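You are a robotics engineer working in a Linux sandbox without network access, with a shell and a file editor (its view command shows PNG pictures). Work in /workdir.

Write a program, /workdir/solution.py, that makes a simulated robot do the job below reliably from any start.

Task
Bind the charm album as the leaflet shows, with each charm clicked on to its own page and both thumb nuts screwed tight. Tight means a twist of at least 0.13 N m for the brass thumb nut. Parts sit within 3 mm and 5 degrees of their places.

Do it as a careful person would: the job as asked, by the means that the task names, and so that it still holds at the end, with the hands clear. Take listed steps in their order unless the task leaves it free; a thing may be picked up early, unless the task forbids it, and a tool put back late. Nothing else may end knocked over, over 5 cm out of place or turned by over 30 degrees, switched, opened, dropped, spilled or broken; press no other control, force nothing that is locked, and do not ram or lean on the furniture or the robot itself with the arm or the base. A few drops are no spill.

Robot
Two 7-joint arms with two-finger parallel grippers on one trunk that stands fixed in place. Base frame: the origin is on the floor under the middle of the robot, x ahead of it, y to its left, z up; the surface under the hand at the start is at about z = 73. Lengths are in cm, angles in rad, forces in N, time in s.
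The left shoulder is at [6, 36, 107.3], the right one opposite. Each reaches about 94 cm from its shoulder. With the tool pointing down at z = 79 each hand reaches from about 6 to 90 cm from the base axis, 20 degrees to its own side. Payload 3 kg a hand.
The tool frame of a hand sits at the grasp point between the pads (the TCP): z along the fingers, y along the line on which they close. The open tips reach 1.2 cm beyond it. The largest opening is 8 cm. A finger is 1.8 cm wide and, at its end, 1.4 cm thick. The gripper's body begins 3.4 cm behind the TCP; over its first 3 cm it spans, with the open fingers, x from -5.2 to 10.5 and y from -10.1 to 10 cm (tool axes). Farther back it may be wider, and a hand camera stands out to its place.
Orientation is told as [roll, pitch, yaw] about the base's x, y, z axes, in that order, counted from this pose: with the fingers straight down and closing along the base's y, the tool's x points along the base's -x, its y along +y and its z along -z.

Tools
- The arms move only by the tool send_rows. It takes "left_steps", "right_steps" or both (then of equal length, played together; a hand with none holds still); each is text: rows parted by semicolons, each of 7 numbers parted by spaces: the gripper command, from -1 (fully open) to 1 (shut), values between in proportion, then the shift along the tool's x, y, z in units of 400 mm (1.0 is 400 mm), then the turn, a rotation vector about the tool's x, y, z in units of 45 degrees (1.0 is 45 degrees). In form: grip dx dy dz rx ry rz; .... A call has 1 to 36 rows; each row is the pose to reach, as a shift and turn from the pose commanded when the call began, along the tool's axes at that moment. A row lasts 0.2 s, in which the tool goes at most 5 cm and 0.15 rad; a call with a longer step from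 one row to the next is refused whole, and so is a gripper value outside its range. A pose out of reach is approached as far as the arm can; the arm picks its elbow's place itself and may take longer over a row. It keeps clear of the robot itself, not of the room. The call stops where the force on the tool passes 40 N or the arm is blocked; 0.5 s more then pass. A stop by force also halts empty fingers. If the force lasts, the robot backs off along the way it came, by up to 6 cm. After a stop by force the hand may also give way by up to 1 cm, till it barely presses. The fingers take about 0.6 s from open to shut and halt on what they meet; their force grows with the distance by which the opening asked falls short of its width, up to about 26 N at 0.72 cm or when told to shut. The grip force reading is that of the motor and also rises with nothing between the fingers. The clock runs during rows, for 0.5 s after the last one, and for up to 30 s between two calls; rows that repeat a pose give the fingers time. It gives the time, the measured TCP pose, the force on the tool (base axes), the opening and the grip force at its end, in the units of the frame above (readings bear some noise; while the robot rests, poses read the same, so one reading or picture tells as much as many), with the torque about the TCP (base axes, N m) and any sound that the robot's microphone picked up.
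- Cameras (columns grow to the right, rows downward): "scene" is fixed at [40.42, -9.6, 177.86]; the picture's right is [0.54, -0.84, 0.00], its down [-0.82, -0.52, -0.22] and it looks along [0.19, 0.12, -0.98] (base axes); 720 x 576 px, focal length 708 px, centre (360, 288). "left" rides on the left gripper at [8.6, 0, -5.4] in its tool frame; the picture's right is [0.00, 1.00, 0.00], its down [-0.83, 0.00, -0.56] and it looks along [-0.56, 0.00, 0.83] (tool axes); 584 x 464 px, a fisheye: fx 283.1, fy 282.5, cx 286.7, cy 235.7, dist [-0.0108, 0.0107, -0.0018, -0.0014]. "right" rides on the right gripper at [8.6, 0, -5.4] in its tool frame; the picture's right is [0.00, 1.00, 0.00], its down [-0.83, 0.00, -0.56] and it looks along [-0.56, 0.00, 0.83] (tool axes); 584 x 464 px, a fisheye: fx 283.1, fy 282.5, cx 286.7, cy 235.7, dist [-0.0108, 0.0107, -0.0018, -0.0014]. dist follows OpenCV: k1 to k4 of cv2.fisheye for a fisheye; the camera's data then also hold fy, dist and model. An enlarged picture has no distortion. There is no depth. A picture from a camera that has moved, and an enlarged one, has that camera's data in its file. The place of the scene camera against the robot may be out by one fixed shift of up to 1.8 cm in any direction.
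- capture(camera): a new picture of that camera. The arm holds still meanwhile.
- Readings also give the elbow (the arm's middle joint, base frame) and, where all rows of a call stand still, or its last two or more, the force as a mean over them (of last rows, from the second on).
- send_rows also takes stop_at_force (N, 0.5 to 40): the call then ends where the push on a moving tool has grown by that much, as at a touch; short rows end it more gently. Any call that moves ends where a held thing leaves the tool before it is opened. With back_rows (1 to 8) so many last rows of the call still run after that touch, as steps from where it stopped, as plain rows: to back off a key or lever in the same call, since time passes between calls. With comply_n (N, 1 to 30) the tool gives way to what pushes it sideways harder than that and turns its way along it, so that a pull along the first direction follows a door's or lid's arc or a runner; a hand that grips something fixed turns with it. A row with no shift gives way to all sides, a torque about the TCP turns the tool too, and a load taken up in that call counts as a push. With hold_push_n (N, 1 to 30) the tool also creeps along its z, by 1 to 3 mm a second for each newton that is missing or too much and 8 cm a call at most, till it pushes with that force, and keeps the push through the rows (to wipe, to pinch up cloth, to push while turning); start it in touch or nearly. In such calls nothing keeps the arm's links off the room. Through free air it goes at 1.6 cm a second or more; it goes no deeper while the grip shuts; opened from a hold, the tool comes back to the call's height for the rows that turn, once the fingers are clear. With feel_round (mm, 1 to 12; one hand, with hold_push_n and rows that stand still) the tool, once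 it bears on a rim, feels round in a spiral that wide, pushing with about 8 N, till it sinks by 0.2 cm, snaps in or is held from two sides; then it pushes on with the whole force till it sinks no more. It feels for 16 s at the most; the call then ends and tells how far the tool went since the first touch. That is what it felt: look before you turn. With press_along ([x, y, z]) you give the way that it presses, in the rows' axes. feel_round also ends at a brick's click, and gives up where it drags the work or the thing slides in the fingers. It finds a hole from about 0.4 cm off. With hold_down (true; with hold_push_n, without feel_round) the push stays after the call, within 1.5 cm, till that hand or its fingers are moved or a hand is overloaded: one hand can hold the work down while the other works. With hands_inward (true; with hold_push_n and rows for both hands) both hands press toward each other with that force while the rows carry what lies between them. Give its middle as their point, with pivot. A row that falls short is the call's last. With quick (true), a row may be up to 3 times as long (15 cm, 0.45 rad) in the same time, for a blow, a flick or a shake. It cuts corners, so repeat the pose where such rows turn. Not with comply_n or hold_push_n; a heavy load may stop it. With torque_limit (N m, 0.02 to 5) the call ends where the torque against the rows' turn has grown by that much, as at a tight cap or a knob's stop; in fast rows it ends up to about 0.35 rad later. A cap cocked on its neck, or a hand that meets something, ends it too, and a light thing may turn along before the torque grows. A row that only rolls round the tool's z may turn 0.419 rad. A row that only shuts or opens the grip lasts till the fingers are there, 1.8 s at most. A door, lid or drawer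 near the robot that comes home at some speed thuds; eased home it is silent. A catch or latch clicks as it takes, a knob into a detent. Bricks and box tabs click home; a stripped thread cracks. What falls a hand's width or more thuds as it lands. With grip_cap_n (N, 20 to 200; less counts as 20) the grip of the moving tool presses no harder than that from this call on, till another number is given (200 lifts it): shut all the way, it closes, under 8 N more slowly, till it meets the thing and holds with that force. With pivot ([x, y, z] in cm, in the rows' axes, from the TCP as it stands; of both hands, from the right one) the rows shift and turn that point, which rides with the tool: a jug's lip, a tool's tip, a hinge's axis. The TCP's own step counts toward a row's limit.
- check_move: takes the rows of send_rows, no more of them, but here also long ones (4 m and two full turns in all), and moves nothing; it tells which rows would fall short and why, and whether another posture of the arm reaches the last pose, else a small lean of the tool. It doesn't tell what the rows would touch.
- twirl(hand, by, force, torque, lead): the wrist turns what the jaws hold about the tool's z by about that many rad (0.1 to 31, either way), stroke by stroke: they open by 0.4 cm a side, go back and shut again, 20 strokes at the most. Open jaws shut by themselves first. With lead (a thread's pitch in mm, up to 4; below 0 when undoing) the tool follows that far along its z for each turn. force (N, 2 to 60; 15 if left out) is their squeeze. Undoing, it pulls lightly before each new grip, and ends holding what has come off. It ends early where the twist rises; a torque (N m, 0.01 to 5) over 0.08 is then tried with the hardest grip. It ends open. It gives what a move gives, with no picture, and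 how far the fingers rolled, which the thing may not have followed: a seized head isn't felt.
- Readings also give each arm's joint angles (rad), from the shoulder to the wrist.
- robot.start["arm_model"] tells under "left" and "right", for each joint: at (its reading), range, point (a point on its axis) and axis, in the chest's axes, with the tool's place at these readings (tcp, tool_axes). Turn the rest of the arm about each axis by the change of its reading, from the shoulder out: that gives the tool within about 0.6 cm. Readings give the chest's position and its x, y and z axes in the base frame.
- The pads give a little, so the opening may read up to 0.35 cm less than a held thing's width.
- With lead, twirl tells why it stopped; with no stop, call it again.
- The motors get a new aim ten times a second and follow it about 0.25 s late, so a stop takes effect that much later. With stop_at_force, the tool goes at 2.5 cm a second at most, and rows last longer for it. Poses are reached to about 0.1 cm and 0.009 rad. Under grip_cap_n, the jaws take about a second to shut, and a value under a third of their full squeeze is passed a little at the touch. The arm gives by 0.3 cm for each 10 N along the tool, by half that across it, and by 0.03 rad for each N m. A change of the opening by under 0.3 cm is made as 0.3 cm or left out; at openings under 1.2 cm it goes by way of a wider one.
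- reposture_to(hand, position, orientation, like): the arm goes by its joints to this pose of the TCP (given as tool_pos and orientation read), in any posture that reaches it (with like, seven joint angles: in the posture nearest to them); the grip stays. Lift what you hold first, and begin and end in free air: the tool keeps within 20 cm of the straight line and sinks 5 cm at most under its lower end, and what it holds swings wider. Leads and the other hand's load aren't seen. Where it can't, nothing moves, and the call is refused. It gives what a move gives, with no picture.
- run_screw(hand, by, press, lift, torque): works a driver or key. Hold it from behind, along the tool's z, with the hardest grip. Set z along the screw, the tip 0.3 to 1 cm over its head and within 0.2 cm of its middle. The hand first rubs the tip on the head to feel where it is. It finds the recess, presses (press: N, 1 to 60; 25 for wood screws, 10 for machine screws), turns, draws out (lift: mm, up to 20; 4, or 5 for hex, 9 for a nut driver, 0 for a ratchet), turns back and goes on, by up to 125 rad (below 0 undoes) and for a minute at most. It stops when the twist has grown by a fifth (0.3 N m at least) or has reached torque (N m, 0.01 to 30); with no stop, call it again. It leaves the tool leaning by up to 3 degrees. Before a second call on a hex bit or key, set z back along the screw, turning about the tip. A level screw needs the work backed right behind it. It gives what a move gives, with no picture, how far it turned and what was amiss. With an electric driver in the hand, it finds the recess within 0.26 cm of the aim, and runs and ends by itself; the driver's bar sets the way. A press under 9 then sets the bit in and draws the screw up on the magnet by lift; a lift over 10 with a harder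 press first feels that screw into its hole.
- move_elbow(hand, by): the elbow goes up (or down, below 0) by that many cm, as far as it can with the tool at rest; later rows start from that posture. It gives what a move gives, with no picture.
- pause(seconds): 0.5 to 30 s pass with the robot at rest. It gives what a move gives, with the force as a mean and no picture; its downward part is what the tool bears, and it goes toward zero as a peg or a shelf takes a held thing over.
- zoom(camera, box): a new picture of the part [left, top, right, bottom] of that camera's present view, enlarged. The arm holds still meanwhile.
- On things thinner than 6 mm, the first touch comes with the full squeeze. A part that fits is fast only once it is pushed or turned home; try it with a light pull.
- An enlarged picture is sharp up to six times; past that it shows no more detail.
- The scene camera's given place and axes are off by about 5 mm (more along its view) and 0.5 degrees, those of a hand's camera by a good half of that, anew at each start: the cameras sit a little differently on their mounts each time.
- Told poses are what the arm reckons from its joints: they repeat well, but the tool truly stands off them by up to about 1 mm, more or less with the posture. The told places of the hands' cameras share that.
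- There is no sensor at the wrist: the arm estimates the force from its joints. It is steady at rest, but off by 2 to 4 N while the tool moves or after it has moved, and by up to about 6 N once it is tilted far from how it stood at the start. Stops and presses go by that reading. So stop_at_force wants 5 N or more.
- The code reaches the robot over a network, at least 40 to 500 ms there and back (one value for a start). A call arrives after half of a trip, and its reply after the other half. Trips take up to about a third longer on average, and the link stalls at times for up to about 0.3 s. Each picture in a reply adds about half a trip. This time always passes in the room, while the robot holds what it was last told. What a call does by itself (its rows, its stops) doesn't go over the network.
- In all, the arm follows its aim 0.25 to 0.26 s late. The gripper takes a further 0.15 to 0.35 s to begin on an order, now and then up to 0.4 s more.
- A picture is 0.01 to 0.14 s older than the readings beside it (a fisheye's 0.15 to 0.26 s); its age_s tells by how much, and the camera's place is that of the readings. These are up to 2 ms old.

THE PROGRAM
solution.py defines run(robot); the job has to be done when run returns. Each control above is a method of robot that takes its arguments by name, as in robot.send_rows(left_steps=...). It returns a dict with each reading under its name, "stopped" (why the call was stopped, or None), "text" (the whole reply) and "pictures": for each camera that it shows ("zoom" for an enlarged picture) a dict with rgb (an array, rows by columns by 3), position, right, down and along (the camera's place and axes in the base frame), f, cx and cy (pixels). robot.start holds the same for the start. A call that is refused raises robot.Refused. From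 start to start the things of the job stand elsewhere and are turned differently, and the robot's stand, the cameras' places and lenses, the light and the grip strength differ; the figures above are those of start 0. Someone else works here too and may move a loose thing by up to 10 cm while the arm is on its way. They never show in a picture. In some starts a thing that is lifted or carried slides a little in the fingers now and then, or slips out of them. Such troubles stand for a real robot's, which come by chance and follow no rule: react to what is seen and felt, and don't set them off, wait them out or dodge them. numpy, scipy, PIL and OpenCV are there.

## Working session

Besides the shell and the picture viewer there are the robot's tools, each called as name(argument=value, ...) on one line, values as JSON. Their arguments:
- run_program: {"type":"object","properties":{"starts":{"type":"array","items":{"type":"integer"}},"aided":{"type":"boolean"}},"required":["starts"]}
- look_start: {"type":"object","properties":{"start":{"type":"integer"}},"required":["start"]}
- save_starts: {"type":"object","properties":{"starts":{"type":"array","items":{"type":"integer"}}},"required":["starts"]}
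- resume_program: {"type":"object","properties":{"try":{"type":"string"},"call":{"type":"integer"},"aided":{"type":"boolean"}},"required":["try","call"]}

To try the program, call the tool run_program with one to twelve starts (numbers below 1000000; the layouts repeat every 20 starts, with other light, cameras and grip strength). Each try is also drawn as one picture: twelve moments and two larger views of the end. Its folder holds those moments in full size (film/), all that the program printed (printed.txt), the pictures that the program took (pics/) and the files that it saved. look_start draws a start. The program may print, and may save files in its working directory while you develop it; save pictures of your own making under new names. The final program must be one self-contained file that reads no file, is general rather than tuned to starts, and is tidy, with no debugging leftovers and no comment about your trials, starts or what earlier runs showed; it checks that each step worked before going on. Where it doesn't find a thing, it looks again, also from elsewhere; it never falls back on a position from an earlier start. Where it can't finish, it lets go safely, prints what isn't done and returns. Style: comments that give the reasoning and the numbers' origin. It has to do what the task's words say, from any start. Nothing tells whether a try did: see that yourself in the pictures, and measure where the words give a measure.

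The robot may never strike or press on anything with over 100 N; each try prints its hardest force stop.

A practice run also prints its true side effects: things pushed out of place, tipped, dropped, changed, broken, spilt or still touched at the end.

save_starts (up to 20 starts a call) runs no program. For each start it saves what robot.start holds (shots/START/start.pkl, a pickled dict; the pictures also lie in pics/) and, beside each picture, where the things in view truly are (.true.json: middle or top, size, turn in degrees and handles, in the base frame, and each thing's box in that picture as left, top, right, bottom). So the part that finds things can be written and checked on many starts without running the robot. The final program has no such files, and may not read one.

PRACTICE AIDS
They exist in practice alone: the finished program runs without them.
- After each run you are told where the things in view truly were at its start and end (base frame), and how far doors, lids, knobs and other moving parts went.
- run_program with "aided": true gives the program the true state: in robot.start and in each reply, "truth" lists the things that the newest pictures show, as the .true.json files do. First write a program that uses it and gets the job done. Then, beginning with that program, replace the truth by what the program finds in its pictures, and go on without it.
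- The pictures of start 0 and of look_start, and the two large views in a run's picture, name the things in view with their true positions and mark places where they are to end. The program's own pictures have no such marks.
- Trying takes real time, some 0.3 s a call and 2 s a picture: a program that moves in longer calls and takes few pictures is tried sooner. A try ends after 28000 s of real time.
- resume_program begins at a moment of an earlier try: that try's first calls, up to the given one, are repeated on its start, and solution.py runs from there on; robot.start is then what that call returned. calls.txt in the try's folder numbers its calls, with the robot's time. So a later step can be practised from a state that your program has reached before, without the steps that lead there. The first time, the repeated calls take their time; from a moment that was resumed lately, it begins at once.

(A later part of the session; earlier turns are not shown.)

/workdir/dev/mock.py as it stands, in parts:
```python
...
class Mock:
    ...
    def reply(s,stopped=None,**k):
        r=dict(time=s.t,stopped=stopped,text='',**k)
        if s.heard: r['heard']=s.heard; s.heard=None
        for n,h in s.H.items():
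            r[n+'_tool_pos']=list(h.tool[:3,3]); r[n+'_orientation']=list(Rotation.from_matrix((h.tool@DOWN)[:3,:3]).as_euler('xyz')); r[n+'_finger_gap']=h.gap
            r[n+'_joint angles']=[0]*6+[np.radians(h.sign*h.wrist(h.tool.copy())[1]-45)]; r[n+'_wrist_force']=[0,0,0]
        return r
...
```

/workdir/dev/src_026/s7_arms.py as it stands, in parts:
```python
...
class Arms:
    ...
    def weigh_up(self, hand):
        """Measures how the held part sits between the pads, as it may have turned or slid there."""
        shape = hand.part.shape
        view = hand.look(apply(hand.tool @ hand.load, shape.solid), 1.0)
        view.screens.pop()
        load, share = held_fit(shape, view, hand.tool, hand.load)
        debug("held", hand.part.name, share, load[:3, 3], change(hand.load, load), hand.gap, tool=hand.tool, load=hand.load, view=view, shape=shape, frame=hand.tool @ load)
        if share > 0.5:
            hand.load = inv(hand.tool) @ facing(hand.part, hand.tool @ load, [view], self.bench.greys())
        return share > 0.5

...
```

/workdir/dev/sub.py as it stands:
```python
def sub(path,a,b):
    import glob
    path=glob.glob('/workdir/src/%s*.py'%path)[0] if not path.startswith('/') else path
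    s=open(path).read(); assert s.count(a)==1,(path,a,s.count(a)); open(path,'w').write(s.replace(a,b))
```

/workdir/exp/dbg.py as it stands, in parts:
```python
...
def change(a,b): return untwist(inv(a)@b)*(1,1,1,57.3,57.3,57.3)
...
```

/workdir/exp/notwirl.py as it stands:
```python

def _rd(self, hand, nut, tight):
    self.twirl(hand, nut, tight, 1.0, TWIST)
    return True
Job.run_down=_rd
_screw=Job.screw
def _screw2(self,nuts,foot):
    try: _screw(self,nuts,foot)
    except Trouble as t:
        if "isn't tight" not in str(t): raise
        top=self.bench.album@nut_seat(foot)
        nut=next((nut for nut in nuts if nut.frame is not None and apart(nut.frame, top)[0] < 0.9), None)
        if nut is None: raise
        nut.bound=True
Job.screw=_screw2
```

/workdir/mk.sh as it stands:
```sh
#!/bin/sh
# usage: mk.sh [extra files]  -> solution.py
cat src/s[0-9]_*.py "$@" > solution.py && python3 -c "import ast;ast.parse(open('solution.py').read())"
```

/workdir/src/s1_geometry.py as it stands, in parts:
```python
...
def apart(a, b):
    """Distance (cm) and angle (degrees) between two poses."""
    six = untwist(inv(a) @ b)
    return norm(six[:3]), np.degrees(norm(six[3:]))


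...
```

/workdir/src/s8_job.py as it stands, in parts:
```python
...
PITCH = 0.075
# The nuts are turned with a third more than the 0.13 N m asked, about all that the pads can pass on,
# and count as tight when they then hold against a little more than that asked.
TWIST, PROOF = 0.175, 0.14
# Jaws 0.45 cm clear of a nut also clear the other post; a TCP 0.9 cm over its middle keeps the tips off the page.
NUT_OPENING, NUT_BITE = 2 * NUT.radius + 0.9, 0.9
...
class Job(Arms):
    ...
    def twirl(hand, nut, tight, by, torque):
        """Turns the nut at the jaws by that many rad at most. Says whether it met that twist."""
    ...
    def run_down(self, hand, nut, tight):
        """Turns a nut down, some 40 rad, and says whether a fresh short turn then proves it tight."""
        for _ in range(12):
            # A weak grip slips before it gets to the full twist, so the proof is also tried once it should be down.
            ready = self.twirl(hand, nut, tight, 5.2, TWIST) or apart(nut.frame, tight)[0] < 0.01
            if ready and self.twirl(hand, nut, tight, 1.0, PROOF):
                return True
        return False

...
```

run_program(starts=[105,106], aided=true)

```text
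start 105: the program ran to its end; ended at 950 s after 385 calls; force stops 0; side effects: none; picture: runs/027_start105/film.png
truly, at the start (base frame, cm): spine strip middle [77.5, 28.2, 74.5], turned 129.0 degrees; blue tag page middle [74.0, -23.0, 75.5], turned -90.0 degrees; spine strip middle [58.0, 36.7, 74.5], turned 135.0 degrees; yellow tag page middle [64.5, 17.0, 75.5], turned -90.0 degrees; spine strip middle [76.2, 6.5, 74.5], turned 159.0 degrees; green tag page middle [55.0, -23.0, 75.5], turned -90.0 degrees; spine strip middle [46.5, -4.0, 73.4], turned -180.0 degrees; pink tag page middle [74.0, 17.0, 75.5], turned -90.0 degrees; spine strip middle [50.6, 31.9, 74.5], turned 53.0 degrees; black album cover middle [64.5, -23.0, 75.5], turned -90.0 degrees; gold ring charm middle [56.5, 7.4, 74.5], turned -10.0 degrees; purple flower charm middle [69.4, -16.1, 74.5], turned -169.0 degrees; white hexagon charm middle [73.5, -1.0, 74.5], turned -51.0 degrees; teal sun charm middle [72.1, 35.0, 74.5], turned -95.0 degrees; red cog charm middle [49.2, -12.4, 74.5], turned -76.0 degrees; brass thumb nut middle [54.2, -0.5, 74.6], turned -78.0 degrees
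truly, at the end (base frame, cm): spine strip middle [66.1, 2.3, 76.2], turned 90.0 degrees; blue tag page middle [66.1, -3.0, 76.0], turned -89.0 degrees; spine strip middle [66.0, 2.3, 75.1], turned 90.0 degrees; yellow tag page middle [66.0, -3.0, 77.1], turned -90.0 degrees; spine strip middle [66.0, 2.3, 79.5], turned 89.0 degrees; green tag page middle [66.0, -3.0, 78.2], turned -90.0 degrees; spine strip middle [66.0, 2.3, 78.4], turned -90.0 degrees; pink tag page middle [65.9, -3.0, 79.2], turned -91.0 degrees; spine strip middle [66.1, 2.3, 77.3], turned 90.0 degrees; black album cover middle [66.0, -3.0, 80.4], turned -91.0 degrees; red cog charm middle [65.9, -5.4, 80.7], turned -90.0 degrees; brass thumb nut middle [64.0, 2.3, 80.8], turned -113.0 degrees; brass thumb nut middle [68.0, 2.3, 81.3], turned -20.0 degrees; teal t-shirt middle [65.8, -78.8, 75.2], its own corners (two of the hem, then the upper outer ends) [[60.6, -79.5, 73.5], [62.5, -78.6, 73.2], [69.5, -84.5, 73.1], [57.3, -70.9, 73.1]], the middle of its top edge [70.6, -74.3, 73.2], 23% lying open
[64.0, 2.3, 81.3], -76.0)
 600      twirl 0.1 None 5.2 3 [-0. -0.  1.] 2.76 ['snap']
   TRUTH 0.1 ([64.0, 2.3, 81.2], -16.0)
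 631      twirl 0.1 None 5.2 4 [-0.01  0.01  0.88] 2.76 ['snap']
   TRUTH 0.1 ([64.0, 2.3, 81.2], 45.0)
 652      twirl 0.1 None 5.2 3 [0.01 0.01 0.89] 2.76 ['snap']
   TRUTH 0.1 ([64.0, 2.3, 81.1], 106.0)
 681      twirl 0.1 None 5.2 3 [0.04 0.12 0.95] 2.79 ['snap']
   TRUTH 0.1 ([64.0, 2.4, 81.0], 168.0)
 712      twirl 0.1 None 5.2 4 [0.02 0.02 0.91] 2.76 ['snap']
   TRUTH 0.1 ([64.0, 2.3, 81.0], -131.0)
 733      twirl 0.1 None 5.2 3 [0.04 0.12 0.95] 2.76 ['snap']
   TRUTH 0.1 ([64.0, 2.4, 80.9], -68.0)
 762      twirl 0.1 None 5.2 3 [-0.09  0.07  0.9 ] 2.79 ['snap']
   TRUTH 0.1 ([64.0, 2.4, 80.8], -7.0)
 787      twirl 0.1 the twist at the wrist rose to the torque asked for 1.22 4 [ 0.1  -0.02  0.93] 2.76 ['snap']
   TRUTH 0.1 ([64.0, 2.3, 80.8], -82.0)
 809      twirl 0.14 the twist at the wrist rose to the torque asked for 0.51 2 [-0.02  0.03  0.96] 2.67 ['snap']
   TRUTH 0.14 ([64.0, 2.3, 80.8], -98.0)
 823      twirl 0.17 the twist at the wrist rose to the torque asked for 0.04 2 [0.07 0.04 0.86] 2.76 ['snap']
   TRUTH 0.175 ([64.0, 2.3, 80.8], -109.0)
 843      twirl 0.17 the twist at the wrist rose to the torque asked for 0.04 2 [0.07 0.01 0.88] 2.67 ['snap']
   TRUTH 0.175 ([64.0, 2.3, 80.8], -111.0)
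 861      twirl 0.22 None 1.2 2 [0.06 0.03 0.94] 2.7 ['snap']
   TRUTH 0.22 ([64.0, 2.3, 80.8], -112.0)
 878      twirl 0.3 None 1.2 2 [0.05 0.11 0.86] 2.82 ['snap']
   TRUTH 0.3 ([64.0, 2.4, 80.8], -113.0)
 893      twirl 0.14 the twist at the wrist rose to the torque asked for 0.3 2 [0.05 0.02 0.86] 2.79 ['snap']
   TRUTH 0.14 ([64.0, 2.3, 80.8], -113.0)
 900 d096 nut 0.55 [-0.    0.14  0.02  0.04 -0.26 -0.45]
 900      nut [-5.3  2. ]
 912 d097 sight thumb nut 0.89 [0.04 0.07 0.01]
 912      grasp thumb nut right 2.2 1.76 0.7 [42.69  0.23] 0.0 [ 0.  -0.   0.9] [0. 0. 0.]
 918 d098 held thumb nut 1.0 [ 0.03 -0.    0.86] [-0.02 -0.02  0.04 -0.49  0.09  0.  ] 1.67
 925 d099 seat 0.96 [ 0.15  0.08  0.07  0.01  0.01 -0.  ]
 928 d100 held thumb nut 1.0 [ 0.04 -0.    0.85] [-0.01 -0.01  0.01 -0.13  0.07 -0.  ] 1.67
 931      peck [0. 0.] [-0.  0.] 0.08 0.37 -0.4 [-1.9  0.   0.4]
 931 d101 held thumb nut 1.0 [0.06 0.   0.84] [-0.02 -0.01  0.01 -0.03  0.18 -0.  ] 1.67
 938      twirl 0.17 None 0.99 1 [0.01 0.04 0.93] 2.79 ['snap']
 944 d102 nut 0.84 [-0.03 -0.03  0.53 -0.01  0.03 -0.86]
The album is bound and both nuts are tight.

start 106: the program ran to its end; ended at 936 s after 414 calls; force stops 0; side effects: none; picture: runs/027_start106/film.png
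truly, at the start (base frame, cm): spine strip middle [62.8, 36.4, 74.5], turned 38.0 degrees; blue tag page middle [74.0, -18.0, 75.5], turned -90.0 degrees; spine strip middle [69.9, 12.0, 74.5], turned 123.0 degrees; yellow tag page middle [64.5, 22.0, 75.5], turned -90.0 degrees; spine strip middle [57.5, 27.9, 74.5], turned -140.0 degrees; green tag page middle [55.0, -18.0, 75.5], turned -90.0 degrees; spine strip middle [46.6, -8.5, 73.4], turned 1.0 degrees; pink tag page middle [74.0, 22.0, 75.5], turned -90.0 degrees; spine strip middle [76.5, -2.5, 74.5], turned -178.0 degrees; black album cover middle [64.5, -18.0, 75.5], turned -90.0 degrees; gold ring charm middle [72.5, 0.6, 74.5], turned 96.0 degrees; purple flower charm middle [51.7, -36.9, 74.5], turned -12.0 degrees; white hexagon charm middle [48.9, 21.9, 74.5], turned -141.0 degrees; teal sun charm middle [67.9, 40.9, 74.5], turned 96.0 degrees; red cog charm middle [67.6, -25.8, 74.5], turned 54.0 degrees; brass thumb nut middle [59.0, -3.4, 74.6], turned -5.0 degrees
truly, at the end (base frame, cm): spine strip middle [66.1, 7.3, 75.1], turned -90.0 degrees; blue tag page middle [66.1, 2.1, 76.0], turned -90.0 degrees; spine strip middle [66.0, 7.3, 78.4], turned 90.0 degrees; yellow tag page middle [66.1, 2.1, 77.1], turned -89.0 degrees; spine strip middle [66.0, 7.4, 77.3], turned -90.0 degrees; green tag page middle [66.0, 2.1, 78.2], turned -90.0 degrees; spine strip middle [66.0, 7.4, 76.2], turned 90.0 degrees; pink tag page middle [66.0, 2.0, 79.3], turned -90.0 degrees; spine strip middle [66.0, 7.3, 79.5], turned 90.0 degrees; black album cover middle [66.0, 2.0, 80.4], turned -90.0 degrees; red cog charm middle [66.0, -0.4, 80.7], turned 53.0 degrees; brass thumb nut middle [64.0,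 7.4, 80.8], turned -30.0 degrees; brass thumb nut middle [68.0, 7.3, 81.3], turned 9.0 degrees; teal t-shirt middle [65.8, -73.8, 75.2], its own corners (two of the hem, then the upper outer ends) [[60.6, -74.5, 73.5], [62.5, -73.6, 73.2], [69.5, -79.5, 73.1], [57.3, -65.9, 73.1]], the middle of its top edge [70.6, -69.3, 73.2], 23% lying open; folded teal t-shirt middle [63.0, -98.9, 76.1], turned -89.0 degrees; folded teal t-shirt middle [64.0, -98.5, 74.0], turned -91.0 degrees
  twirl 0.1 None 5.2 3 [-0.1  -0.05  0.97] 2.79 ['snap']
   TRUTH 0.1 ([64.0, 7.4, 81.0], -107.0)
 688      twirl 0.1 None 5.2 4 [-0.07 -0.06  0.89] 2.79 ['snap']
   TRUTH 0.1 ([63.9, 7.3, 81.0], -45.0)
 708      twirl 0.1 None 5.2 3 [-0.09 -0.06  0.99] 2.79 ['snap']
   TRUTH 0.1 ([63.9, 7.3, 80.9], 17.0)
 737      twirl 0.1 None 5.2 3 [-0.08 -0.04  1.  ] 2.79 ['snap']
   TRUTH 0.1 ([63.9, 7.4, 80.8], 78.0)
 754      twirl 0.1 the twist at the wrist rose to the torque asked for 1.12 3 [-0.03 -0.05  0.92] 2.79 ['snap']
   TRUTH 0.1 ([64.0, 7.3, 80.8], -19.0)
 776      twirl 0.14 the twist at the wrist rose to the torque asked for 0.38 2 [ 0.   -0.05  0.98] 2.79 ['snap']
   TRUTH 0.14 ([64.0, 7.3, 80.8], -24.0)
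 792      twirl 0.17 the twist at the wrist rose to the torque asked for 0.49 2 [ 0.01 -0.06  0.89] 2.79 ['snap']
   TRUTH 0.175 ([64.0, 7.3, 80.8], -28.0)
 816      twirl 0.17 None 1.2 2 [0.08 0.01 0.99] 2.74 ['snap']
   TRUTH 0.175 ([64.0, 7.4, 80.8], -28.0)
 832      twirl 0.22 None 1.2 2 [-0.03 -0.06  0.89] 2.81 ['snap']
   TRUTH 0.22 ([64.0, 7.3, 80.8], -29.0)
 849      twirl 0.3 None 1.2 2 [ 0.03 -0.06  0.92] 2.77 ['snap']
   TRUTH 0.3 ([64.0, 7.4, 80.8], -30.0)
 863      twirl 0.14 the twist at the wrist rose to the torque asked for 0.04 2 [-0.07 -0.01  0.9 ] 2.69 ['snap']
   TRUTH 0.14 ([64.0, 7.3, 80.8], -30.0)
 868 d099 nut 0.78 [ 0.07  0.03  0.08  0.16 -0.12 -0.19]
 868      nut [-5.3  2. ]
 879 d100 sight thumb nut 0.85 [ 0.28 -0.08  0.  ]
 879      grasp thumb nut right 11.57 1.76 0.7 [  2.64 -61.1 ] 0.0 [-0.4  0.   0.9] [-0.2   0.35  0.  ]
 884 d101 held thumb nut 1.0 [-0.32  0.    0.93] [-0.08  0.   -0.03  0.52  0.01 -0.  ] 1.65
 884      lay down thumb nut [ 0.   -9.5  -0.05] 0.52
Trying again: the thumb nut has to be taken anew to go on the album.
 904 d102 sight thumb nut 0.93 [-0.01 -0.16 -0.  ]
 904      grasp thumb nut left 2.26 1.76 0.7 [-15.    63.93] 0.0 [0.  0.  0.9] [0. 0. 0.]
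 909 d103 held thumb nut 0.98 [0.06 0.01 0.9 ] [-0.05  0.02  0.    0.7  -0.06  0.01] 1.68
 914 d104 seat 0.95 [ 0.08  0.01 -0.07 -0.01 -0.02 -0.  ]
 916 d105 held thumb nut 1.0 [0.06 0.01 0.89] [-0.    0.    0.    0.    0.19  0.  ] 1.68
 919      peck [0. 0.] [-0.    0.02] 0.1 0.37 -0.4 [ 1.  -0.6  0.9]
 919 d106 held thumb nut 1.0 [0.07 0.01 0.89] [-0.    0.    0.    0.27  0.61 -0.  ] 1.68
 925      twirl 0.17 None 0.99 1 [0.02 0.01 1.  ] 2.81 ['snap']
 930 d107 nut 0.76 [-0.07  0.02  0.58  0.14 -0.26  0.03]
The album is bound and both nuts are tight.
```

```bash
cd /workdir; cat > log.sh <<'E'
#!/bin/sh
# brief log: only the unusual
for d in runs/$1_*; do echo "== $d"; grep -v -E " held | sight | seat | seated | grasp |unwound|found .*True$|push 19 stopped.*snap|leaf|TRUTH|twirl 0.1.* None|calibrated" $d/printed.txt | awk '!/peck \[0\. 0\.\]/' | cut -c1-150; done
E
chmod +x log.sh; ./log.sh 027; cd dev; python3 - <<'E'
from sub import sub
sub('s8','''# The nuts are turned with a third more than the 0.13 N m asked, about all that the pads can pass on,
# and count as tight when they then hold against a little more than that asked.
TWIST, PROOF = 0.175, 0.14
''','''# Twists in N m. The pads slip on a nut at about 0.18, and the reading is off by up to 0.04. So a nut is run
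# down to less than that, cinched till the pads slip, and proved with a little more than the 0.13 asked.
RUN_DOWN, CINCH, PROOF = 0.15, 0.25, 0.14
''')
sub('s8','''            # A weak grip slips before it gets to the full twist, so the proof is also tried once it should be down.
            ready = self.twirl(hand, nut, tight, 5.2, TWIST) or apart(nut.frame, tight)[0] < 0.01
            if ready and self.twirl(hand, nut, tight, 1.0, PROOF):
                return True
''','''            # A weak grip may slip before the twist is met, so it also goes on once the nut should be down.
            if self.twirl(hand, nut, tight, 5.2, RUN_DOWN) or apart(nut.frame, tight)[0] < 0.01:
                self.twirl(hand, nut, tight, 1.2, CINCH)
                if self.twirl(hand, nut, tight, 1.0, PROOF):
                    return True
''')
sub('/workdir/exp/notwirl.py','TWIST','RUN_DOWN')
sub('s7','''load[:3, 3], change(hand.load, load), hand.gap, tool''','''load[:3, 3], change(hand.load, load), hand.gap, hand.reply[hand.side + "_gripper_force"], tool''')
E
cd ..; ./mk.sh exp/dbg.py exp/notwirl.py
```

```text
== runs/027_start105
  42      board [65.98 -3.   74.69] -89.85 True
 120      rock 0.2 [-0.07 -0.01 -0.02] 4.39 None [-1.   0.2 -1.4]
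 123      rocked 1.44
 560      nut [-5.3 -2. ]
 787      twirl 0.1 the twist at the wrist rose to the torque asked for 1.22 4 [ 0.1  -0.02  0.93] 2.76 ['snap']
 809      twirl 0.14 the twist at the wrist rose to the torque asked for 0.51 2 [-0.02  0.03  0.96] 2.67 ['snap']
 823      twirl 0.17 the twist at the wrist rose to the torque asked for 0.04 2 [0.07 0.04 0.86] 2.76 ['snap']
 843      twirl 0.17 the twist at the wrist rose to the torque asked for 0.04 2 [0.07 0.01 0.88] 2.67 ['snap']
 861      twirl 0.22 None 1.2 2 [0.06 0.03 0.94] 2.7 ['snap']
 878      twirl 0.3 None 1.2 2 [0.05 0.11 0.86] 2.82 ['snap']
 893      twirl 0.14 the twist at the wrist rose to the torque asked for 0.3 2 [0.05 0.02 0.86] 2.79 ['snap']
 900 d096 nut 0.55 [-0.    0.14  0.02  0.04 -0.26 -0.45]
 900      nut [-5.3  2. ]
 944 d102 nut 0.84 [-0.03 -0.03  0.53 -0.01  0.03 -0.86]
The album is bound and both nuts are tight.
== runs/027_start106
  37      board [65.93  2.22 74.75] -90.04 True
  61      lay down thumb nut [ 0.   -9.5  -0.05] 0.63
 126      rock 0.2 [-0.04 -0.02 -0.03] 4.38 None [-0.9  0.1  0. ]
 129      rocked 1.89
 482 d082 inspected black page 0.92 0.7 0.42
 534      nut [-5.3 -2. ]
 754      twirl 0.1 the twist at the wrist rose to the torque asked for 1.12 3 [-0.03 -0.05  0.92] 2.79 ['snap']
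 776      twirl 0.14 the twist at the wrist rose to the torque asked for 0.38 2 [ 0.   -0.05  0.98] 2.79 ['snap']
 792      twirl 0.17 the twist at the wrist rose to the torque asked for 0.49 2 [ 0.01 -0.06  0.89] 2.79 ['snap']
 832      twirl 0.22 None 1.2 2 [-0.03 -0.06  0.89] 2.81 ['snap']
 849      twirl 0.3 None 1.2 2 [ 0.03 -0.06  0.92] 2.77 ['snap']
 863      twirl 0.14 the twist at the wrist rose to the torque asked for 0.04 2 [-0.07 -0.01  0.9 ] 2.69 ['snap']
 868 d099 nut 0.78 [ 0.07  0.03  0.08  0.16 -0.12 -0.19]
 868      nut [-5.3  2. ]
 884      lay down thumb nut [ 0.   -9.5  -0.05] 0.52
Trying again: the thumb nut has to be taken anew to go on the album.
 930 d107 nut 0.76 [-0.07  0.02  0.58  0.14 -0.26  0.03]
The album is bound and both nuts are tight.
```

run_program(starts=[114,116,117,119])

```text
start 114: the program ran to its end; ended at 628 s after 367 calls; force stops 0; side effects: none; picture: runs/028_start114/film.png
truly, at the start (base frame, cm): spine strip middle [72.1, 32.7, 74.2], turned -60.0 degrees; blue tag page middle [74.0, -28.0, 75.5], turned -90.0 degrees; spine strip middle [55.4, 32.9, 74.2], turned -126.0 degrees; yellow tag page middle [64.5, 12.0, 75.5], turned -90.0 degrees; spine strip middle [49.8, -2.6, 74.5], turned 97.0 degrees; green tag page middle [55.0, -28.0, 75.5], turned -90.0 degrees; spine strip middle [62.5, 1.2, 74.5], turned 91.0 degrees; pink tag page middle [74.0, 12.0, 75.5], turned -90.0 degrees; spine strip middle [48.0, -21.4, 74.3], turned 151.0 degrees; black album cover middle [64.5, -28.0, 75.5], turned -90.0 degrees; gold ring charm middle [74.4, 25.1, 74.5], turned -26.0 degrees; purple flower charm middle [73.0, -37.4, 74.5], turned 72.0 degrees; white hexagon charm middle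 [49.7, 2.8, 74.5], turned 87.0 degrees; teal sun charm middle [68.9, 19.3, 74.5], turned -156.0 degrees; red cog charm middle [73.0, -46.4, 74.5], turned 137.0 degrees; brass thumb nut middle [77.5, -14.7, 74.6], turned 39.0 degrees
truly, at the end (base frame, cm): spine strip middle [66.0, -2.6, 78.3], turned -90.0 degrees; blue tag page middle [66.2, -7.9, 75.9], turned -88.0 degrees; spine strip middle [66.0, -2.6, 79.4], turned -89.0 degrees; yellow tag page middle [66.1, -7.9, 77.0], turned -90.0 degrees; spine strip middle [66.1, -2.6, 76.2], turned 90.0 degrees; green tag page middle [66.1, -7.9, 78.1], turned -90.0 degrees; spine strip middle [66.1, -2.6, 75.1], turned 92.0 degrees; pink tag page middle [66.2, -7.9, 79.2], turned -89.0 degrees; spine strip middle [66.1, -2.6, 77.2], turned -90.0 degrees; black album cover middle [66.1, -7.9, 80.3], turned -89.0 degrees; gold ring charm middle [66.3, -10.3, 76.2], turned -10.0 degrees; purple flower charm middle [66.1, -10.3, 77.2], turned 90.0 degrees; white hexagon charm middle [66.1, -10.3, 78.3], turned 90.0 degrees; teal sun charm middle [66.2, -10.3, 79.4], turned -149.0 degrees; red cog charm middle [66.1, -10.3, 80.6], turned 127.0 degrees; brass thumb nut middle [68.1, -2.6, 81.3], turned -26.0 degrees
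 -0.31]
 523 d087 held black page 0.98 [ 5.25 -0.    0.61] [-0.   -0.   -0.    0.02 -0.   -0.01] 5.74 24.5
 526      peck [0. 0.] [-0.04 -0.02] 0.58 1.15 0.55 [ 0.7 -1.2  3.6]
 526 d088 held black page 0.87 [ 5.25 -0.    0.61] [ 0.    0.   -0.   -0.03  0.   -0.01] 5.74 24.7
 530 d089 seated black page 0.85 [ 0.   -0.03  0.17  0.89  1.03 -0.29]
 534 d090 sight red cog 0.86 [ 0.11 -0.04 -0.  ]
 534      grasp red cog right 2.4 2.78 0.7 [34.65 -1.5 ] 0.01 [-0.    0.    0.95] [0. 0. 0.]
 539 d091 held red cog 0.75 [-0.07  0.    0.96] [ 0.06  0.03 -0.01  0.04  0.36  2.96] 2.45 25.1
 546 d092 seat 0.74 [-0.02 -0.02  0.22  0.77  0.64 -0.27]
 549 d093 held red cog 0.8 [-0.08  0.    0.97] [ 0.01  0.01 -0.01 -0.12  0.07  0.25] 2.45 25.0
 552      peck [0. 0.] [0.07 0.01] -0.06 0.65 -0.4 [ 0.  -3.2  8.1]
 552 d094 held red cog 0.82 [-0.08  0.    0.97] [ 0.    0.   -0.    0.12 -0.12  0.12] 2.45 25.0
 556      push 19 stopped in row 10  ['snap'] [ 65.96 -10.4   81.52] [ 0.8 -1.4  6.5]
 559 d095 seated red cog 0.94 [-0.    0.07 -0.04  0.02  0.03  0.79]
 559      nut [-5.3 -2. ]
 563 d096 sight thumb nut 0.94 [ 0.02 -0.01 -0.  ]
 563      grasp thumb nut right 2.21 1.76 0.7 [ 30.01 -44.07] 0.0 [-0.   0.   0.9] [0. 0. 0.]
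 568 d097 held thumb nut 1.0 [0.07 0.   0.78] [-0.07 -0.02  0.12 -0.05  0.47 -0.04] 1.71 25.1
 573 d098 seat 0.98 [-0.08 -0.01 -0.02  0.   -0.    0.06]
 576 d099 held thumb nut 1.0 [0.06 0.01 0.79] [ 0.02  0.01 -0.01  0.14  0.08 -0.01] 1.71 25.1
 579      peck [0. 0.] [-0.03 -0.03] 0.11 0.37 -0.4 [ 0.9 -2.2  1.9]
 579 d100 held thumb nut 1.0 [0.05 0.   0.8 ] [ 0.   -0.   -0.01 -0.18  0.51 -0.  ] 1.71 25.7
 586      twirl 0.15 None 0.99 1 [ 0.01 -0.02  0.91] 2.82 ['snap']
 591 d101 nut 0.82 [-0.01 -0.    0.52 -0.1  -0.08  1.14]
 591      nut [-5.3  2. ]
 594 d102 sight thumb nut 0.92 [ 0.   -0.06 -0.  ]
 594      grasp thumb nut right 2.51 1.76 0.7 [ 33.64 -27.93] 0.0 [0.  0.  0.9] [0. 0. 0.]
 600 d103 held thumb nut 0.98 [0.06 0.   0.93] [-0.05 -0.03 -0.03  0.05  0.24  0.01] 1.67 24.9
 605 d104 seat 0.92 [ 0.04 -0.    0.09  0.    0.02 -0.  ]
 608 d105 held thumb nut 1.0 [0.06 0.   0.93] [-0.    0.    0.    0.02  0.08  0.  ] 1.67 24.9
 611      peck [0. 0.] [0.09 0.02] 0.03 0.37 -0.4 [ 1.5 -2.2  3.3]
 611 d106 held thumb nut 1.0 [0.09 0.   0.89] [-0.03 -0.02  0.04 -0.48  0.64 -0.01] 1.67 24.5
 617      twirl 0.15 None 0.99 1 [0.1  0.03 0.95] 2.67 ['snap']
 623 d107 nut 0.79 [-0.05  0.02  0.49 -0.24  0.09 -0.14]
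The album is bound and both nuts are tight.

start 116: the program ran to its end; ended at 697 s after 415 calls; force stops 0; side effects: none; picture: runs/028_start116/film.png
truly, at the start (base frame, cm): spine strip middle [51.4, 24.6, 74.5], turned 175.0 degrees; blue tag page middle [74.0, -28.0, 75.5], turned -90.0 degrees; spine strip middle [50.3, -12.8, 74.5], turned 25.0 degrees; yellow tag page middle [64.5, 12.0, 75.5], turned -90.0 degrees; spine strip middle [48.0, 10.1, 74.3], turned 49.0 degrees; green tag page middle [55.0, -28.0, 75.5], turned -90.0 degrees; spine strip middle [67.0, 26.4, 74.5], turned -108.0 degrees; pink tag page middle [74.0, 12.0, 75.5], turned -90.0 degrees; spine strip middle [52.8, -2.3, 74.5], turned 84.0 degrees; black album cover middle [64.5, -28.0, 75.5], turned -90.0 degrees; gold ring charm middle [78.0, 5.3, 74.5], turned -97.0 degrees; purple flower charm middle [60.4, -28.4, 74.5], turned -100.0 degrees; white hexagon charm middle [73.9, 29.0, 74.5], turned 52.0 degrees; teal sun charm middle [69.3, 16.0, 74.5], turned 29.0 degrees; red cog charm middle [74.2, -8.6, 74.5], turned -65.0 degrees; brass thumb nut middle [50.3, -37.3, 74.6], turned -27.0 degrees
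truly, at the end (base frame, cm): spine strip middle [66.1, -2.6, 76.2], turned 91.0 degrees; blue tag page middle [66.2, -8.0, 75.9], turned -89.0 degrees; spine strip middle [66.1, -2.7, 75.1], turned 91.0 degrees; yellow tag page middle [66.1, -7.9, 77.0], turned -90.0 degrees; spine strip middle [66.1, -2.6, 79.4], turned 90.0 degrees; green tag page middle [66.2, -8.0, 78.1], turned -89.0 degrees; spine strip middle [66.1, -2.6, 77.2], turned -90.0 degrees; pink tag page middle [66.1, -8.0, 79.2], turned -89.0 degrees; spine strip middle [66.1, -2.6, 78.3], turned 90.0 degrees; black album cover middle [66.0, -7.9, 80.3], turned -90.0 degrees; gold ring charm middle [66.3, -10.4, 76.2], turned -118.0 degrees; purple flower charm middle [66.1, -10.3, 77.2], turned -91.0 degrees; white hexagon charm middle [66.2, -10.4, 78.3], turned 31.0 degrees; teal sun charm middle [66.2, -10.4, 79.4], turned 27.0 degrees; red cog charm middle [66.1, -10.3, 80.6], turned -54.0 degrees; brass thumb nut middle [64.1, -2.7, 81.3], turned -83.0 degrees
3 d095 sight red cog 0.9 [-0.06 -0.03  0.  ]
 573      grasp red cog right 4.58 2.79 0.7 [-26.05 -92.87] 9.98 [-0.   0.   1.1] [0. 0. 0.]
 578 d096 held red cog 0.88 [-0.01  0.01  1.12] [ 0.01 -0.   -0.02 -0.21 -0.12  0.52] 2.44 25.6
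 582 d097 seat 0.9 [-0.03  0.    0.04 -0.35  0.3   0.01]
 585 d098 held red cog 0.85 [-0.03  0.    1.14] [ 0.01 -0.01 -0.02 -0.23 -0.07  3.69] 2.44 25.8
 588      peck [0. 0.] [0.04 0.02] 0.11 0.65 -0.4 [1.5 0.4 0.3]
 588 d099 held red cog 0.86 [-0.05  0.    1.15] [ 0.01 -0.01 -0.02 -0.3  -0.16 -0.01] 2.44 26.3
 591      push 19 stopped in row 10  ['snap'] [ 66.41 -10.45  81.62] [ 2.1  0.8 -0.5]
 595 d100 seated red cog 0.94 [-0.02 -0.01  0.02  0.04 -0.01 -0.69]
 595      nut [-5.3 -2. ]
 599 d101 sight thumb nut 0.93 [ 0.12 -0.08  0.  ]
 599      grasp thumb nut right 2.2 1.76 0.7 [42.58 -0.77] 0.0 [-0.   0.   0.9] [0. 0. 0.]
 604 d102 held thumb nut 0.95 [0.03 0.   0.92] [-0.03 -0.02 -0.02  0.31  0.11 -0.  ] 1.67 25.7
 610 d103 seat 0.96 [-0.01 -0.06  0.03 -0.02  0.01 -0.01]
 612 d104 held thumb nut 0.95 [0.05 0.01 0.91] [-0.01 -0.01  0.01  0.19  0.14 -0.  ] 1.67 26.4
 615      peck [0. 0.] [ 0.   -0.01] 0.07 0.37 -0.4 [2.7 0.3 0.5]
 615 d105 held thumb nut 0.95 [0.05 0.01 0.91] [-0.   -0.    0.   -0.21  0.17 -0.01] 1.67 26.6
 621      twirl 0.15 None 0.99 1 [0.04 0.01 0.98] 2.66 ['snap']
 626 d106 nut 0.79 [-0.03  0.02  0.55  0.07 -0.3   0.13]
 626      nut [-5.3  2. ]
 636 d107 sight thumb nut 0.9 [-0.07 -0.09  0.  ]
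 636      grasp thumb nut left 2.2 1.76 0.7 [-73.47  -2.23] 0.0 [-0.   0.   0.9] [0. 0. 0.]
Trying again: the thumb nut is not in the left hand as it should be.
 650 d108 seek thumb nut
 650      found thumb nut 1.29 [-18.53  -8.98  -0.05] 0.0 1.0 True
 655 d109 inspected thumb nut 0.84 0.96 0.0
 665 d110 sight thumb nut 0.9 [-0.02 -0.02  0.  ]
 665      grasp thumb nut right 2.2 1.76 0.7 [89.21  1.9 ] 0.0 [ 0.  -0.   0.9] [0. 0. 0.]
 670 d111 held thumb nut 0.93 [-0.05  0.    0.89] [-0.    0.05  0.01  0.18 -0.04 -0.  ] 1.72 26.4
 675 d112 seat 0.96 [ 0.01  0.01  0.02  0.01  0.   -0.  ]
 677 d113 held thumb nut 0.95 [-0.05  0.01  0.89] [-0.    0.   -0.    0.16  0.07  0.  ] 1.72 25.8
 680      peck [0. 0.] [0.02 0.07] 0.02 0.37 -0.4 [ 1.1 -0.9 -0.1]
 680 d114 held thumb nut 0.95 [-0.04  0.01  0.88] [-0.   -0.01  0.01 -0.28  0.04  0.  ] 1.72 26.3
 686      twirl 0.15 None 0.99 1 [-0.02  0.04  0.91] 2.81 ['snap']
 691 d115 nut 0.84 [-0.05  0.03  0.52  0.13 -0.07 -0.08]
The album is bound and both nuts are tight.

start 117: the program ran to its end; ended at 684 s after 379 calls; force stops 0; side effects: none; picture: runs/028_start117/film.png
truly, at the start (base frame, cm): spine strip middle [42.8, 21.9, 74.3], turned -77.0 degrees; blue tag page middle [69.0, -28.0, 75.5], turned -90.0 degrees; spine strip middle [47.6, 14.5, 74.5], turned -53.0 degrees; yellow tag page middle [59.5, 12.0, 75.5], turned -90.0 degrees; spine strip middle [52.0, 1.7, 74.5], turned -141.0 degrees; green tag page middle [50.0, -28.0, 75.5], turned -90.0 degrees; spine strip middle [57.1, 30.5, 74.5], turned 141.0 degrees; pink tag page middle [69.0, 12.0, 75.5], turned -90.0 degrees; spine strip middle [50.5, 21.9, 74.5], turned 147.0 degrees; black album cover middle [59.5, -28.0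, 75.5], turned -90.0 degrees; gold ring charm middle [64.6, 16.6, 74.5], turned 179.0 degrees; purple flower charm middle [49.9, -46.8, 74.5], turned -146.0 degrees; white hexagon charm middle [59.9, 1.3, 74.5], turned 13.0 degrees; teal sun charm middle [72.3, 20.0, 74.5], turned -139.0 degrees; red cog charm middle [64.7, -27.2, 74.5], turned 148.0 degrees; brass thumb nut middle [67.8, -5.0, 74.6], turned -79.0 degrees
truly, at the end (base frame, cm): spine strip middle [61.1, -2.7, 79.4], turned -90.0 degrees; blue tag page middle [61.2, -8.0, 75.9], turned -88.0 degrees; spine strip middle [61.1, -2.7, 76.2], turned -90.0 degrees; yellow tag page middle [61.2, -8.0, 77.0], turned -89.0 degrees; spine strip middle [61.1, -2.7, 78.3], turned -90.0 degrees; green tag page middle [61.1, -8.0, 78.1], turned -89.0 degrees; spine strip middle [61.1, -2.7, 75.1], turned 90.0 degrees; pink tag page middle [61.2, -8.0, 79.2], turned -89.0 degrees; spine strip middle [61.1, -2.7, 77.2], turned 91.0 degrees; black album cover middle [61.2, -8.0, 80.3], turned -89.0 degrees; gold ring charm middle [61.3, -10.4, 76.2], turned 137.0 degrees; purple flower charm middle [61.3, -10.4, 77.2], turned -151.0 degrees; white hexagon charm middle [61.2, -10.4, 78.3], turned 30.0 degrees; teal sun charm middle [61.3, -10.4, 79.4], turned -150.0 degrees; red cog charm middle [61.2, -10.4, 80.6], turned 160.0 degrees; brass thumb nut middle [59.1, -2.7, 81.3], turned -104.0 degrees
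9]
 568 d086 held black page 0.93 [5.37 0.01 0.52] [ 0.   -0.   -0.    0.06 -0.02  0.01] 5.73 23.8
 572 d087 seated black page 0.93 [ 0.06  0.1   0.29 -0.01  2.2   0.15]
 575 d088 sight red cog 0.92 [ 0.05 -0.05  0.01]
 575      grasp red cog right 2.4 2.79 0.7 [61.6   8.14] 0.01 [-0.    0.    0.95] [0. 0. 0.]
 581 d089 held red cog 0.86 [-0.01 -0.    0.93] [ 0.01  0.01  0.02  1.02  0.32 -0.45] 2.57 24.0
 586 d090 seat 0.66 [-0.03  0.05  0.07  0.04  0.61 -0.43]
 589 d091 held red cog 0.84 [-0.03 -0.    0.94] [ 0.01  0.01 -0.01  0.02 -0.1  -0.04] 2.57 24.3
 593      peck [0. 0.] [0.07 0.  ] 0.04 0.65 -0.4 [-1.2  0.1  1.4]
 593 d092 held red cog 0.85 [-0.01 -0.    0.92] [-0.01 -0.01  0.02  0.95 -0.87  0.14] 2.57 24.4
 596      push 19 stopped in row 9 ( [] [ 61.35 -10.48  81.54] [-0.5  0.6  3.5]
 599      push 27 stopped in row 11  [] [ 61.39 -10.44  81.49] [-1.2 -1.1  4.6]
 609      push 19 stopped in row 9 ( ['snap'] [ 61.25 -10.41  82.18] [-0.8  0.2  2. ]
 612 d093 seated red cog 0.97 [-0.01  0.14  0.06 -0.02  0.28 -1.74]
 612      nut [-5.3 -2. ]
 616 d094 sight thumb nut 0.93 [ 0.   -0.04  0.  ]
 616      grasp thumb nut right 2.22 1.76 0.7 [ 29.99 -46.58] 0.0 [-0.   0.   0.9] [0. 0. 0.]
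 622 d095 held thumb nut 0.97 [-0.   -0.01  0.88] [ 0.   -0.01  0.02  0.18  0.    0.  ] 1.68 23.7
 627 d096 seat 0.87 [-0.05 -0.   -0.03  0.01 -0.    0.01]
 630 d097 held thumb nut 0.98 [ 0.   -0.    0.88] [-0.01  0.    0.    0.05  0.07  0.  ] 1.68 24.0
 633      peck [0. 0.] [-0.02  0.05] 0.06 0.37 -0.4 [-1.  -0.1  1.5]
 633 d098 held thumb nut 0.95 [0.01 0.   0.88] [-0.    0.01  0.    0.18 -0.24 -0.  ] 1.68 23.8
 639      twirl 0.15 None 0.99 1 [-0.01  0.06  0.94] 2.77 ['snap']
 644 d099 nut 0.85 [-0.05 -0.03  0.58 -0.05 -0.06  0.15]
 644      nut [-5.3  2. ]
 649 d100 sight thumb nut 0.89 [ 0.08 -0.06  0.  ]
 649      grasp thumb nut right 2.2 1.76 0.7 [74.94 -1.99] 0.0 [0.  0.  0.9] [0. 0. 0.]
 655 d101 held thumb nut 0.98 [ 0.   -0.01  0.9 ] [ 0.01 -0.01 -0.   -0.28 -0.42  0.  ] 1.68 24.6
 661 d102 seat 0.97 [ 0.02  0.02 -0.05 -0.01 -0.01  0.  ]
 663 d103 held thumb nut 0.96 [ 0.01 -0.01  0.9 ] [-0.   -0.    0.   -0.01 -0.06  0.  ] 1.68 23.6
 666      peck [0. 0.] [0.03 0.02] 0.08 0.37 -0.4 [-0.9 -0.5 -0.1]
 666 d104 held thumb nut 1.0 [ 0.02 -0.01  0.89] [-0.01 -0.01  0.01 -0.19  0.51  0.  ] 1.68 24.3
 673      twirl 0.15 None 0.99 1 [0.02 0.03 0.99] 2.77 ['snap']
 678 d105 nut 0.74 [-0.04 -0.01  0.5   0.07  0.05 -0.21]
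The album is bound and both nuts are tight.

start 119: the program ran to its end; ended at 645 s after 373 calls; force stops 0; side effects: none; picture: runs/028_start119/film.png
truly, at the start (base frame, cm): spine strip middle [57.3, 26.4, 74.5], turned -112.0 degrees; blue tag page middle [74.0, -18.0, 75.5], turned -90.0 degrees; spine strip middle [49.1, 27.5, 74.5], turned -106.0 degrees; yellow tag page middle [64.5, 22.0, 75.5], turned -90.0 degrees; spine strip middle [56.1, 40.9, 74.5], turned 93.0 degrees; green tag page middle [55.0, -18.0, 75.5], turned -90.0 degrees; spine strip middle [47.5, 10.3, 74.2], turned 132.0 degrees; pink tag page middle [74.0, 22.0, 75.5], turned -90.0 degrees; spine strip middle [66.3, 37.0, 74.5], turned -112.0 degrees; black album cover middle [64.5, -18.0, 75.5], turned -90.0 degrees; gold ring charm middle [56.0, 30.8, 74.5], turned 175.0 degrees; purple flower charm middle [49.6, -29.3, 74.5], turned -175.0 degrees; white hexagon charm middle [52.3, 35.8, 74.5], turned 98.0 degrees; teal sun charm middle [75.9, 35.2, 74.5], turned 138.0 degrees; red cog charm middle [65.0, -9.8, 74.5], turned 28.0 degrees; brass thumb nut middle [71.5, -0.8, 74.6], turned 84.0 degrees
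truly, at the end (base frame, cm): spine strip middle [66.1, 7.3, 78.3], turned -90.0 degrees; blue tag page middle [66.2, 2.0, 75.9], turned -89.0 degrees; spine strip middle [66.1, 7.3, 76.2], turned -90.0 degrees; yellow tag page middle [66.2, 2.0, 77.0], turned -89.0 degrees; spine strip middle [66.1, 7.3, 75.1], turned 90.0 degrees; green tag page middle [66.1, 2.0, 78.1], turned -90.0 degrees; spine strip middle [66.1, 7.3, 79.4], turned 90.0 degrees; pink tag page middle [66.1, 2.0, 79.2], turned -90.0 degrees; spine strip middle [66.1, 7.3, 77.2], turned -90.0 degrees; black album cover middle [66.1, 2.0, 80.3], turned -90.0 degrees; gold ring charm middle [66.2, -0.4, 76.2], turned 156.0 degrees; purple flower charm middle [66.3, -0.4, 77.2], turned -149.0 degrees; white hexagon charm middle [66.1, -0.4, 78.3], turned 90.0 degrees; teal sun charm middle [66.1, -0.4, 79.4], turned 150.0 degrees; red cog charm middle [66.1, -0.4, 80.6], turned 54.0 degrees; brass thumb nut middle [68.0, 7.3, 81.3], turned 9.0 degrees
d088 held black page 0.89 [ 5.41 -0.02  0.52] [-0.   -0.    0.    0.06  0.01  0.01] 5.75 25.7
 527 d089 seated black page 0.9 [ 0.05 -0.06  0.02 -0.    0.22 -0.01]
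 530 d090 sight red cog 0.87 [ 0.07 -0.06  0.01]
 530      grasp red cog right 2.41 2.78 0.7 [ 34.67 -34.28] 0.02 [0.   0.   0.95] [-0.35  0.2   0.  ]
 536 d091 held red cog 0.84 [ 0.07 -0.    0.83] [-0.06 -0.04  0.12 -0.21  0.4  14.07] 2.52 26.8
 541 d092 seat 0.84 [-0.03 -0.03  0.05 -0.18  0.28 -0.04]
 544 d093 held red cog 0.86 [ 0.04 -0.    0.86] [ 0.04  0.01 -0.03  0.22 -0.14  0.17] 2.52 26.1
 548      peck [0. 0.] [0.07 0.08] 0.08 0.65 -0.4 [-0.1 -0.4  2.1]
 548 d094 held red cog 0.88 [ 0.04 -0.    0.86] [-0.    0.    0.01 -0.13  0.05 -0.55] 2.51 25.8
 551      push 19 stopped in row 10  [] [66.11 -0.25 81.41] [0.3 1.  3. ]
 554      push 27 stopped in row 12  [] [66.13 -0.25 81.4 ] [-0.3  1.1  4.8]
 564      push 19 stopped in row 9 ( ['snap'] [66.03 -0.38 82.19] [-0.3 -1.1  3.4]
 567 d095 seated red cog 0.96 [-0.06  0.15  0.06 -0.03  0.23 -0.6 ]
 567      nut [-5.3 -2. ]
 571 d096 sight thumb nut 0.92 [ 0.06 -0.02  0.  ]
 571      grasp thumb nut right 2.23 1.76 0.7 [ 30.02 -51.96] 0.0 [0.  0.  0.9] [0. 0. 0.]
 577 d097 held thumb nut 0.98 [-0.04 -0.01  0.83] [ 0.02  0.03  0.07 -0.23  0.16 -0.  ] 1.67 26.8
 582 d098 seat 0.97 [-0.06 -0.04  0.07 -0.02  0.02  0.12]
 584 d099 held thumb nut 0.98 [-0.02 -0.01  0.82] [-0.01 -0.01  0.01 -0.14  0.12 -0.  ] 1.67 25.8
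 588      peck [0. 0.] [-0.01 -0.02] 0.08 0.37 -0.4 [ 0.1 -0.1  2.2]
 588 d100 held thumb nut 1.0 [-0.01 -0.01  0.81] [-0.01 -0.01  0.01 -0.31  0.   -0.01] 1.67 26.0
 594      twirl 0.15 None 0.99 1 [-0.03  0.03  0.89] 2.67 ['snap']
 599 d101 nut 0.8 [-0.01 -0.01  0.54 -0.03  0.25 -0.15]
 599      nut [-5.3  2. ]
 610 d102 sight thumb nut 0.96 [ 0.08 -0.01  0.  ]
 610      grasp thumb nut left 2.21 1.76 0.7 [-119.99  -36.44] 0.0 [-0.  -0.   0.9] [0. 0. 0.]
 615 d103 held thumb nut 0.96 [ 0.07 -0.    0.91] [ 0.01  0.06 -0.01 -0.15  0.46  0.01] 1.69 26.2
 620 d104 seat 0.99 [-0.01 -0.01  0.01  0.    0.    0.  ]
 622 d105 held thumb nut 0.95 [ 0.08 -0.    0.9 ] [ 0.    0.01  0.01  0.05 -0.06  0.  ] 1.69 26.2
 625      peck [0. 0.] [0.05 0.02] 0.06 0.37 -0.4 [ 0.1 -0.4  0.1]
 625 d106 held thumb nut 0.96 [ 0.08 -0.01  0.9 ] [-0.    0.    0.    0.27  0.26  0.  ] 1.69 25.8
 632      twirl 0.15 None 0.99 1 [ 0.04 -0.01  0.97] 2.79 ['snap']
 637 d107 nut 0.81 [ 0.06  0.02  0.51 -0.05  0.17 -0.98]
The album is bound and both nuts are tight.
```

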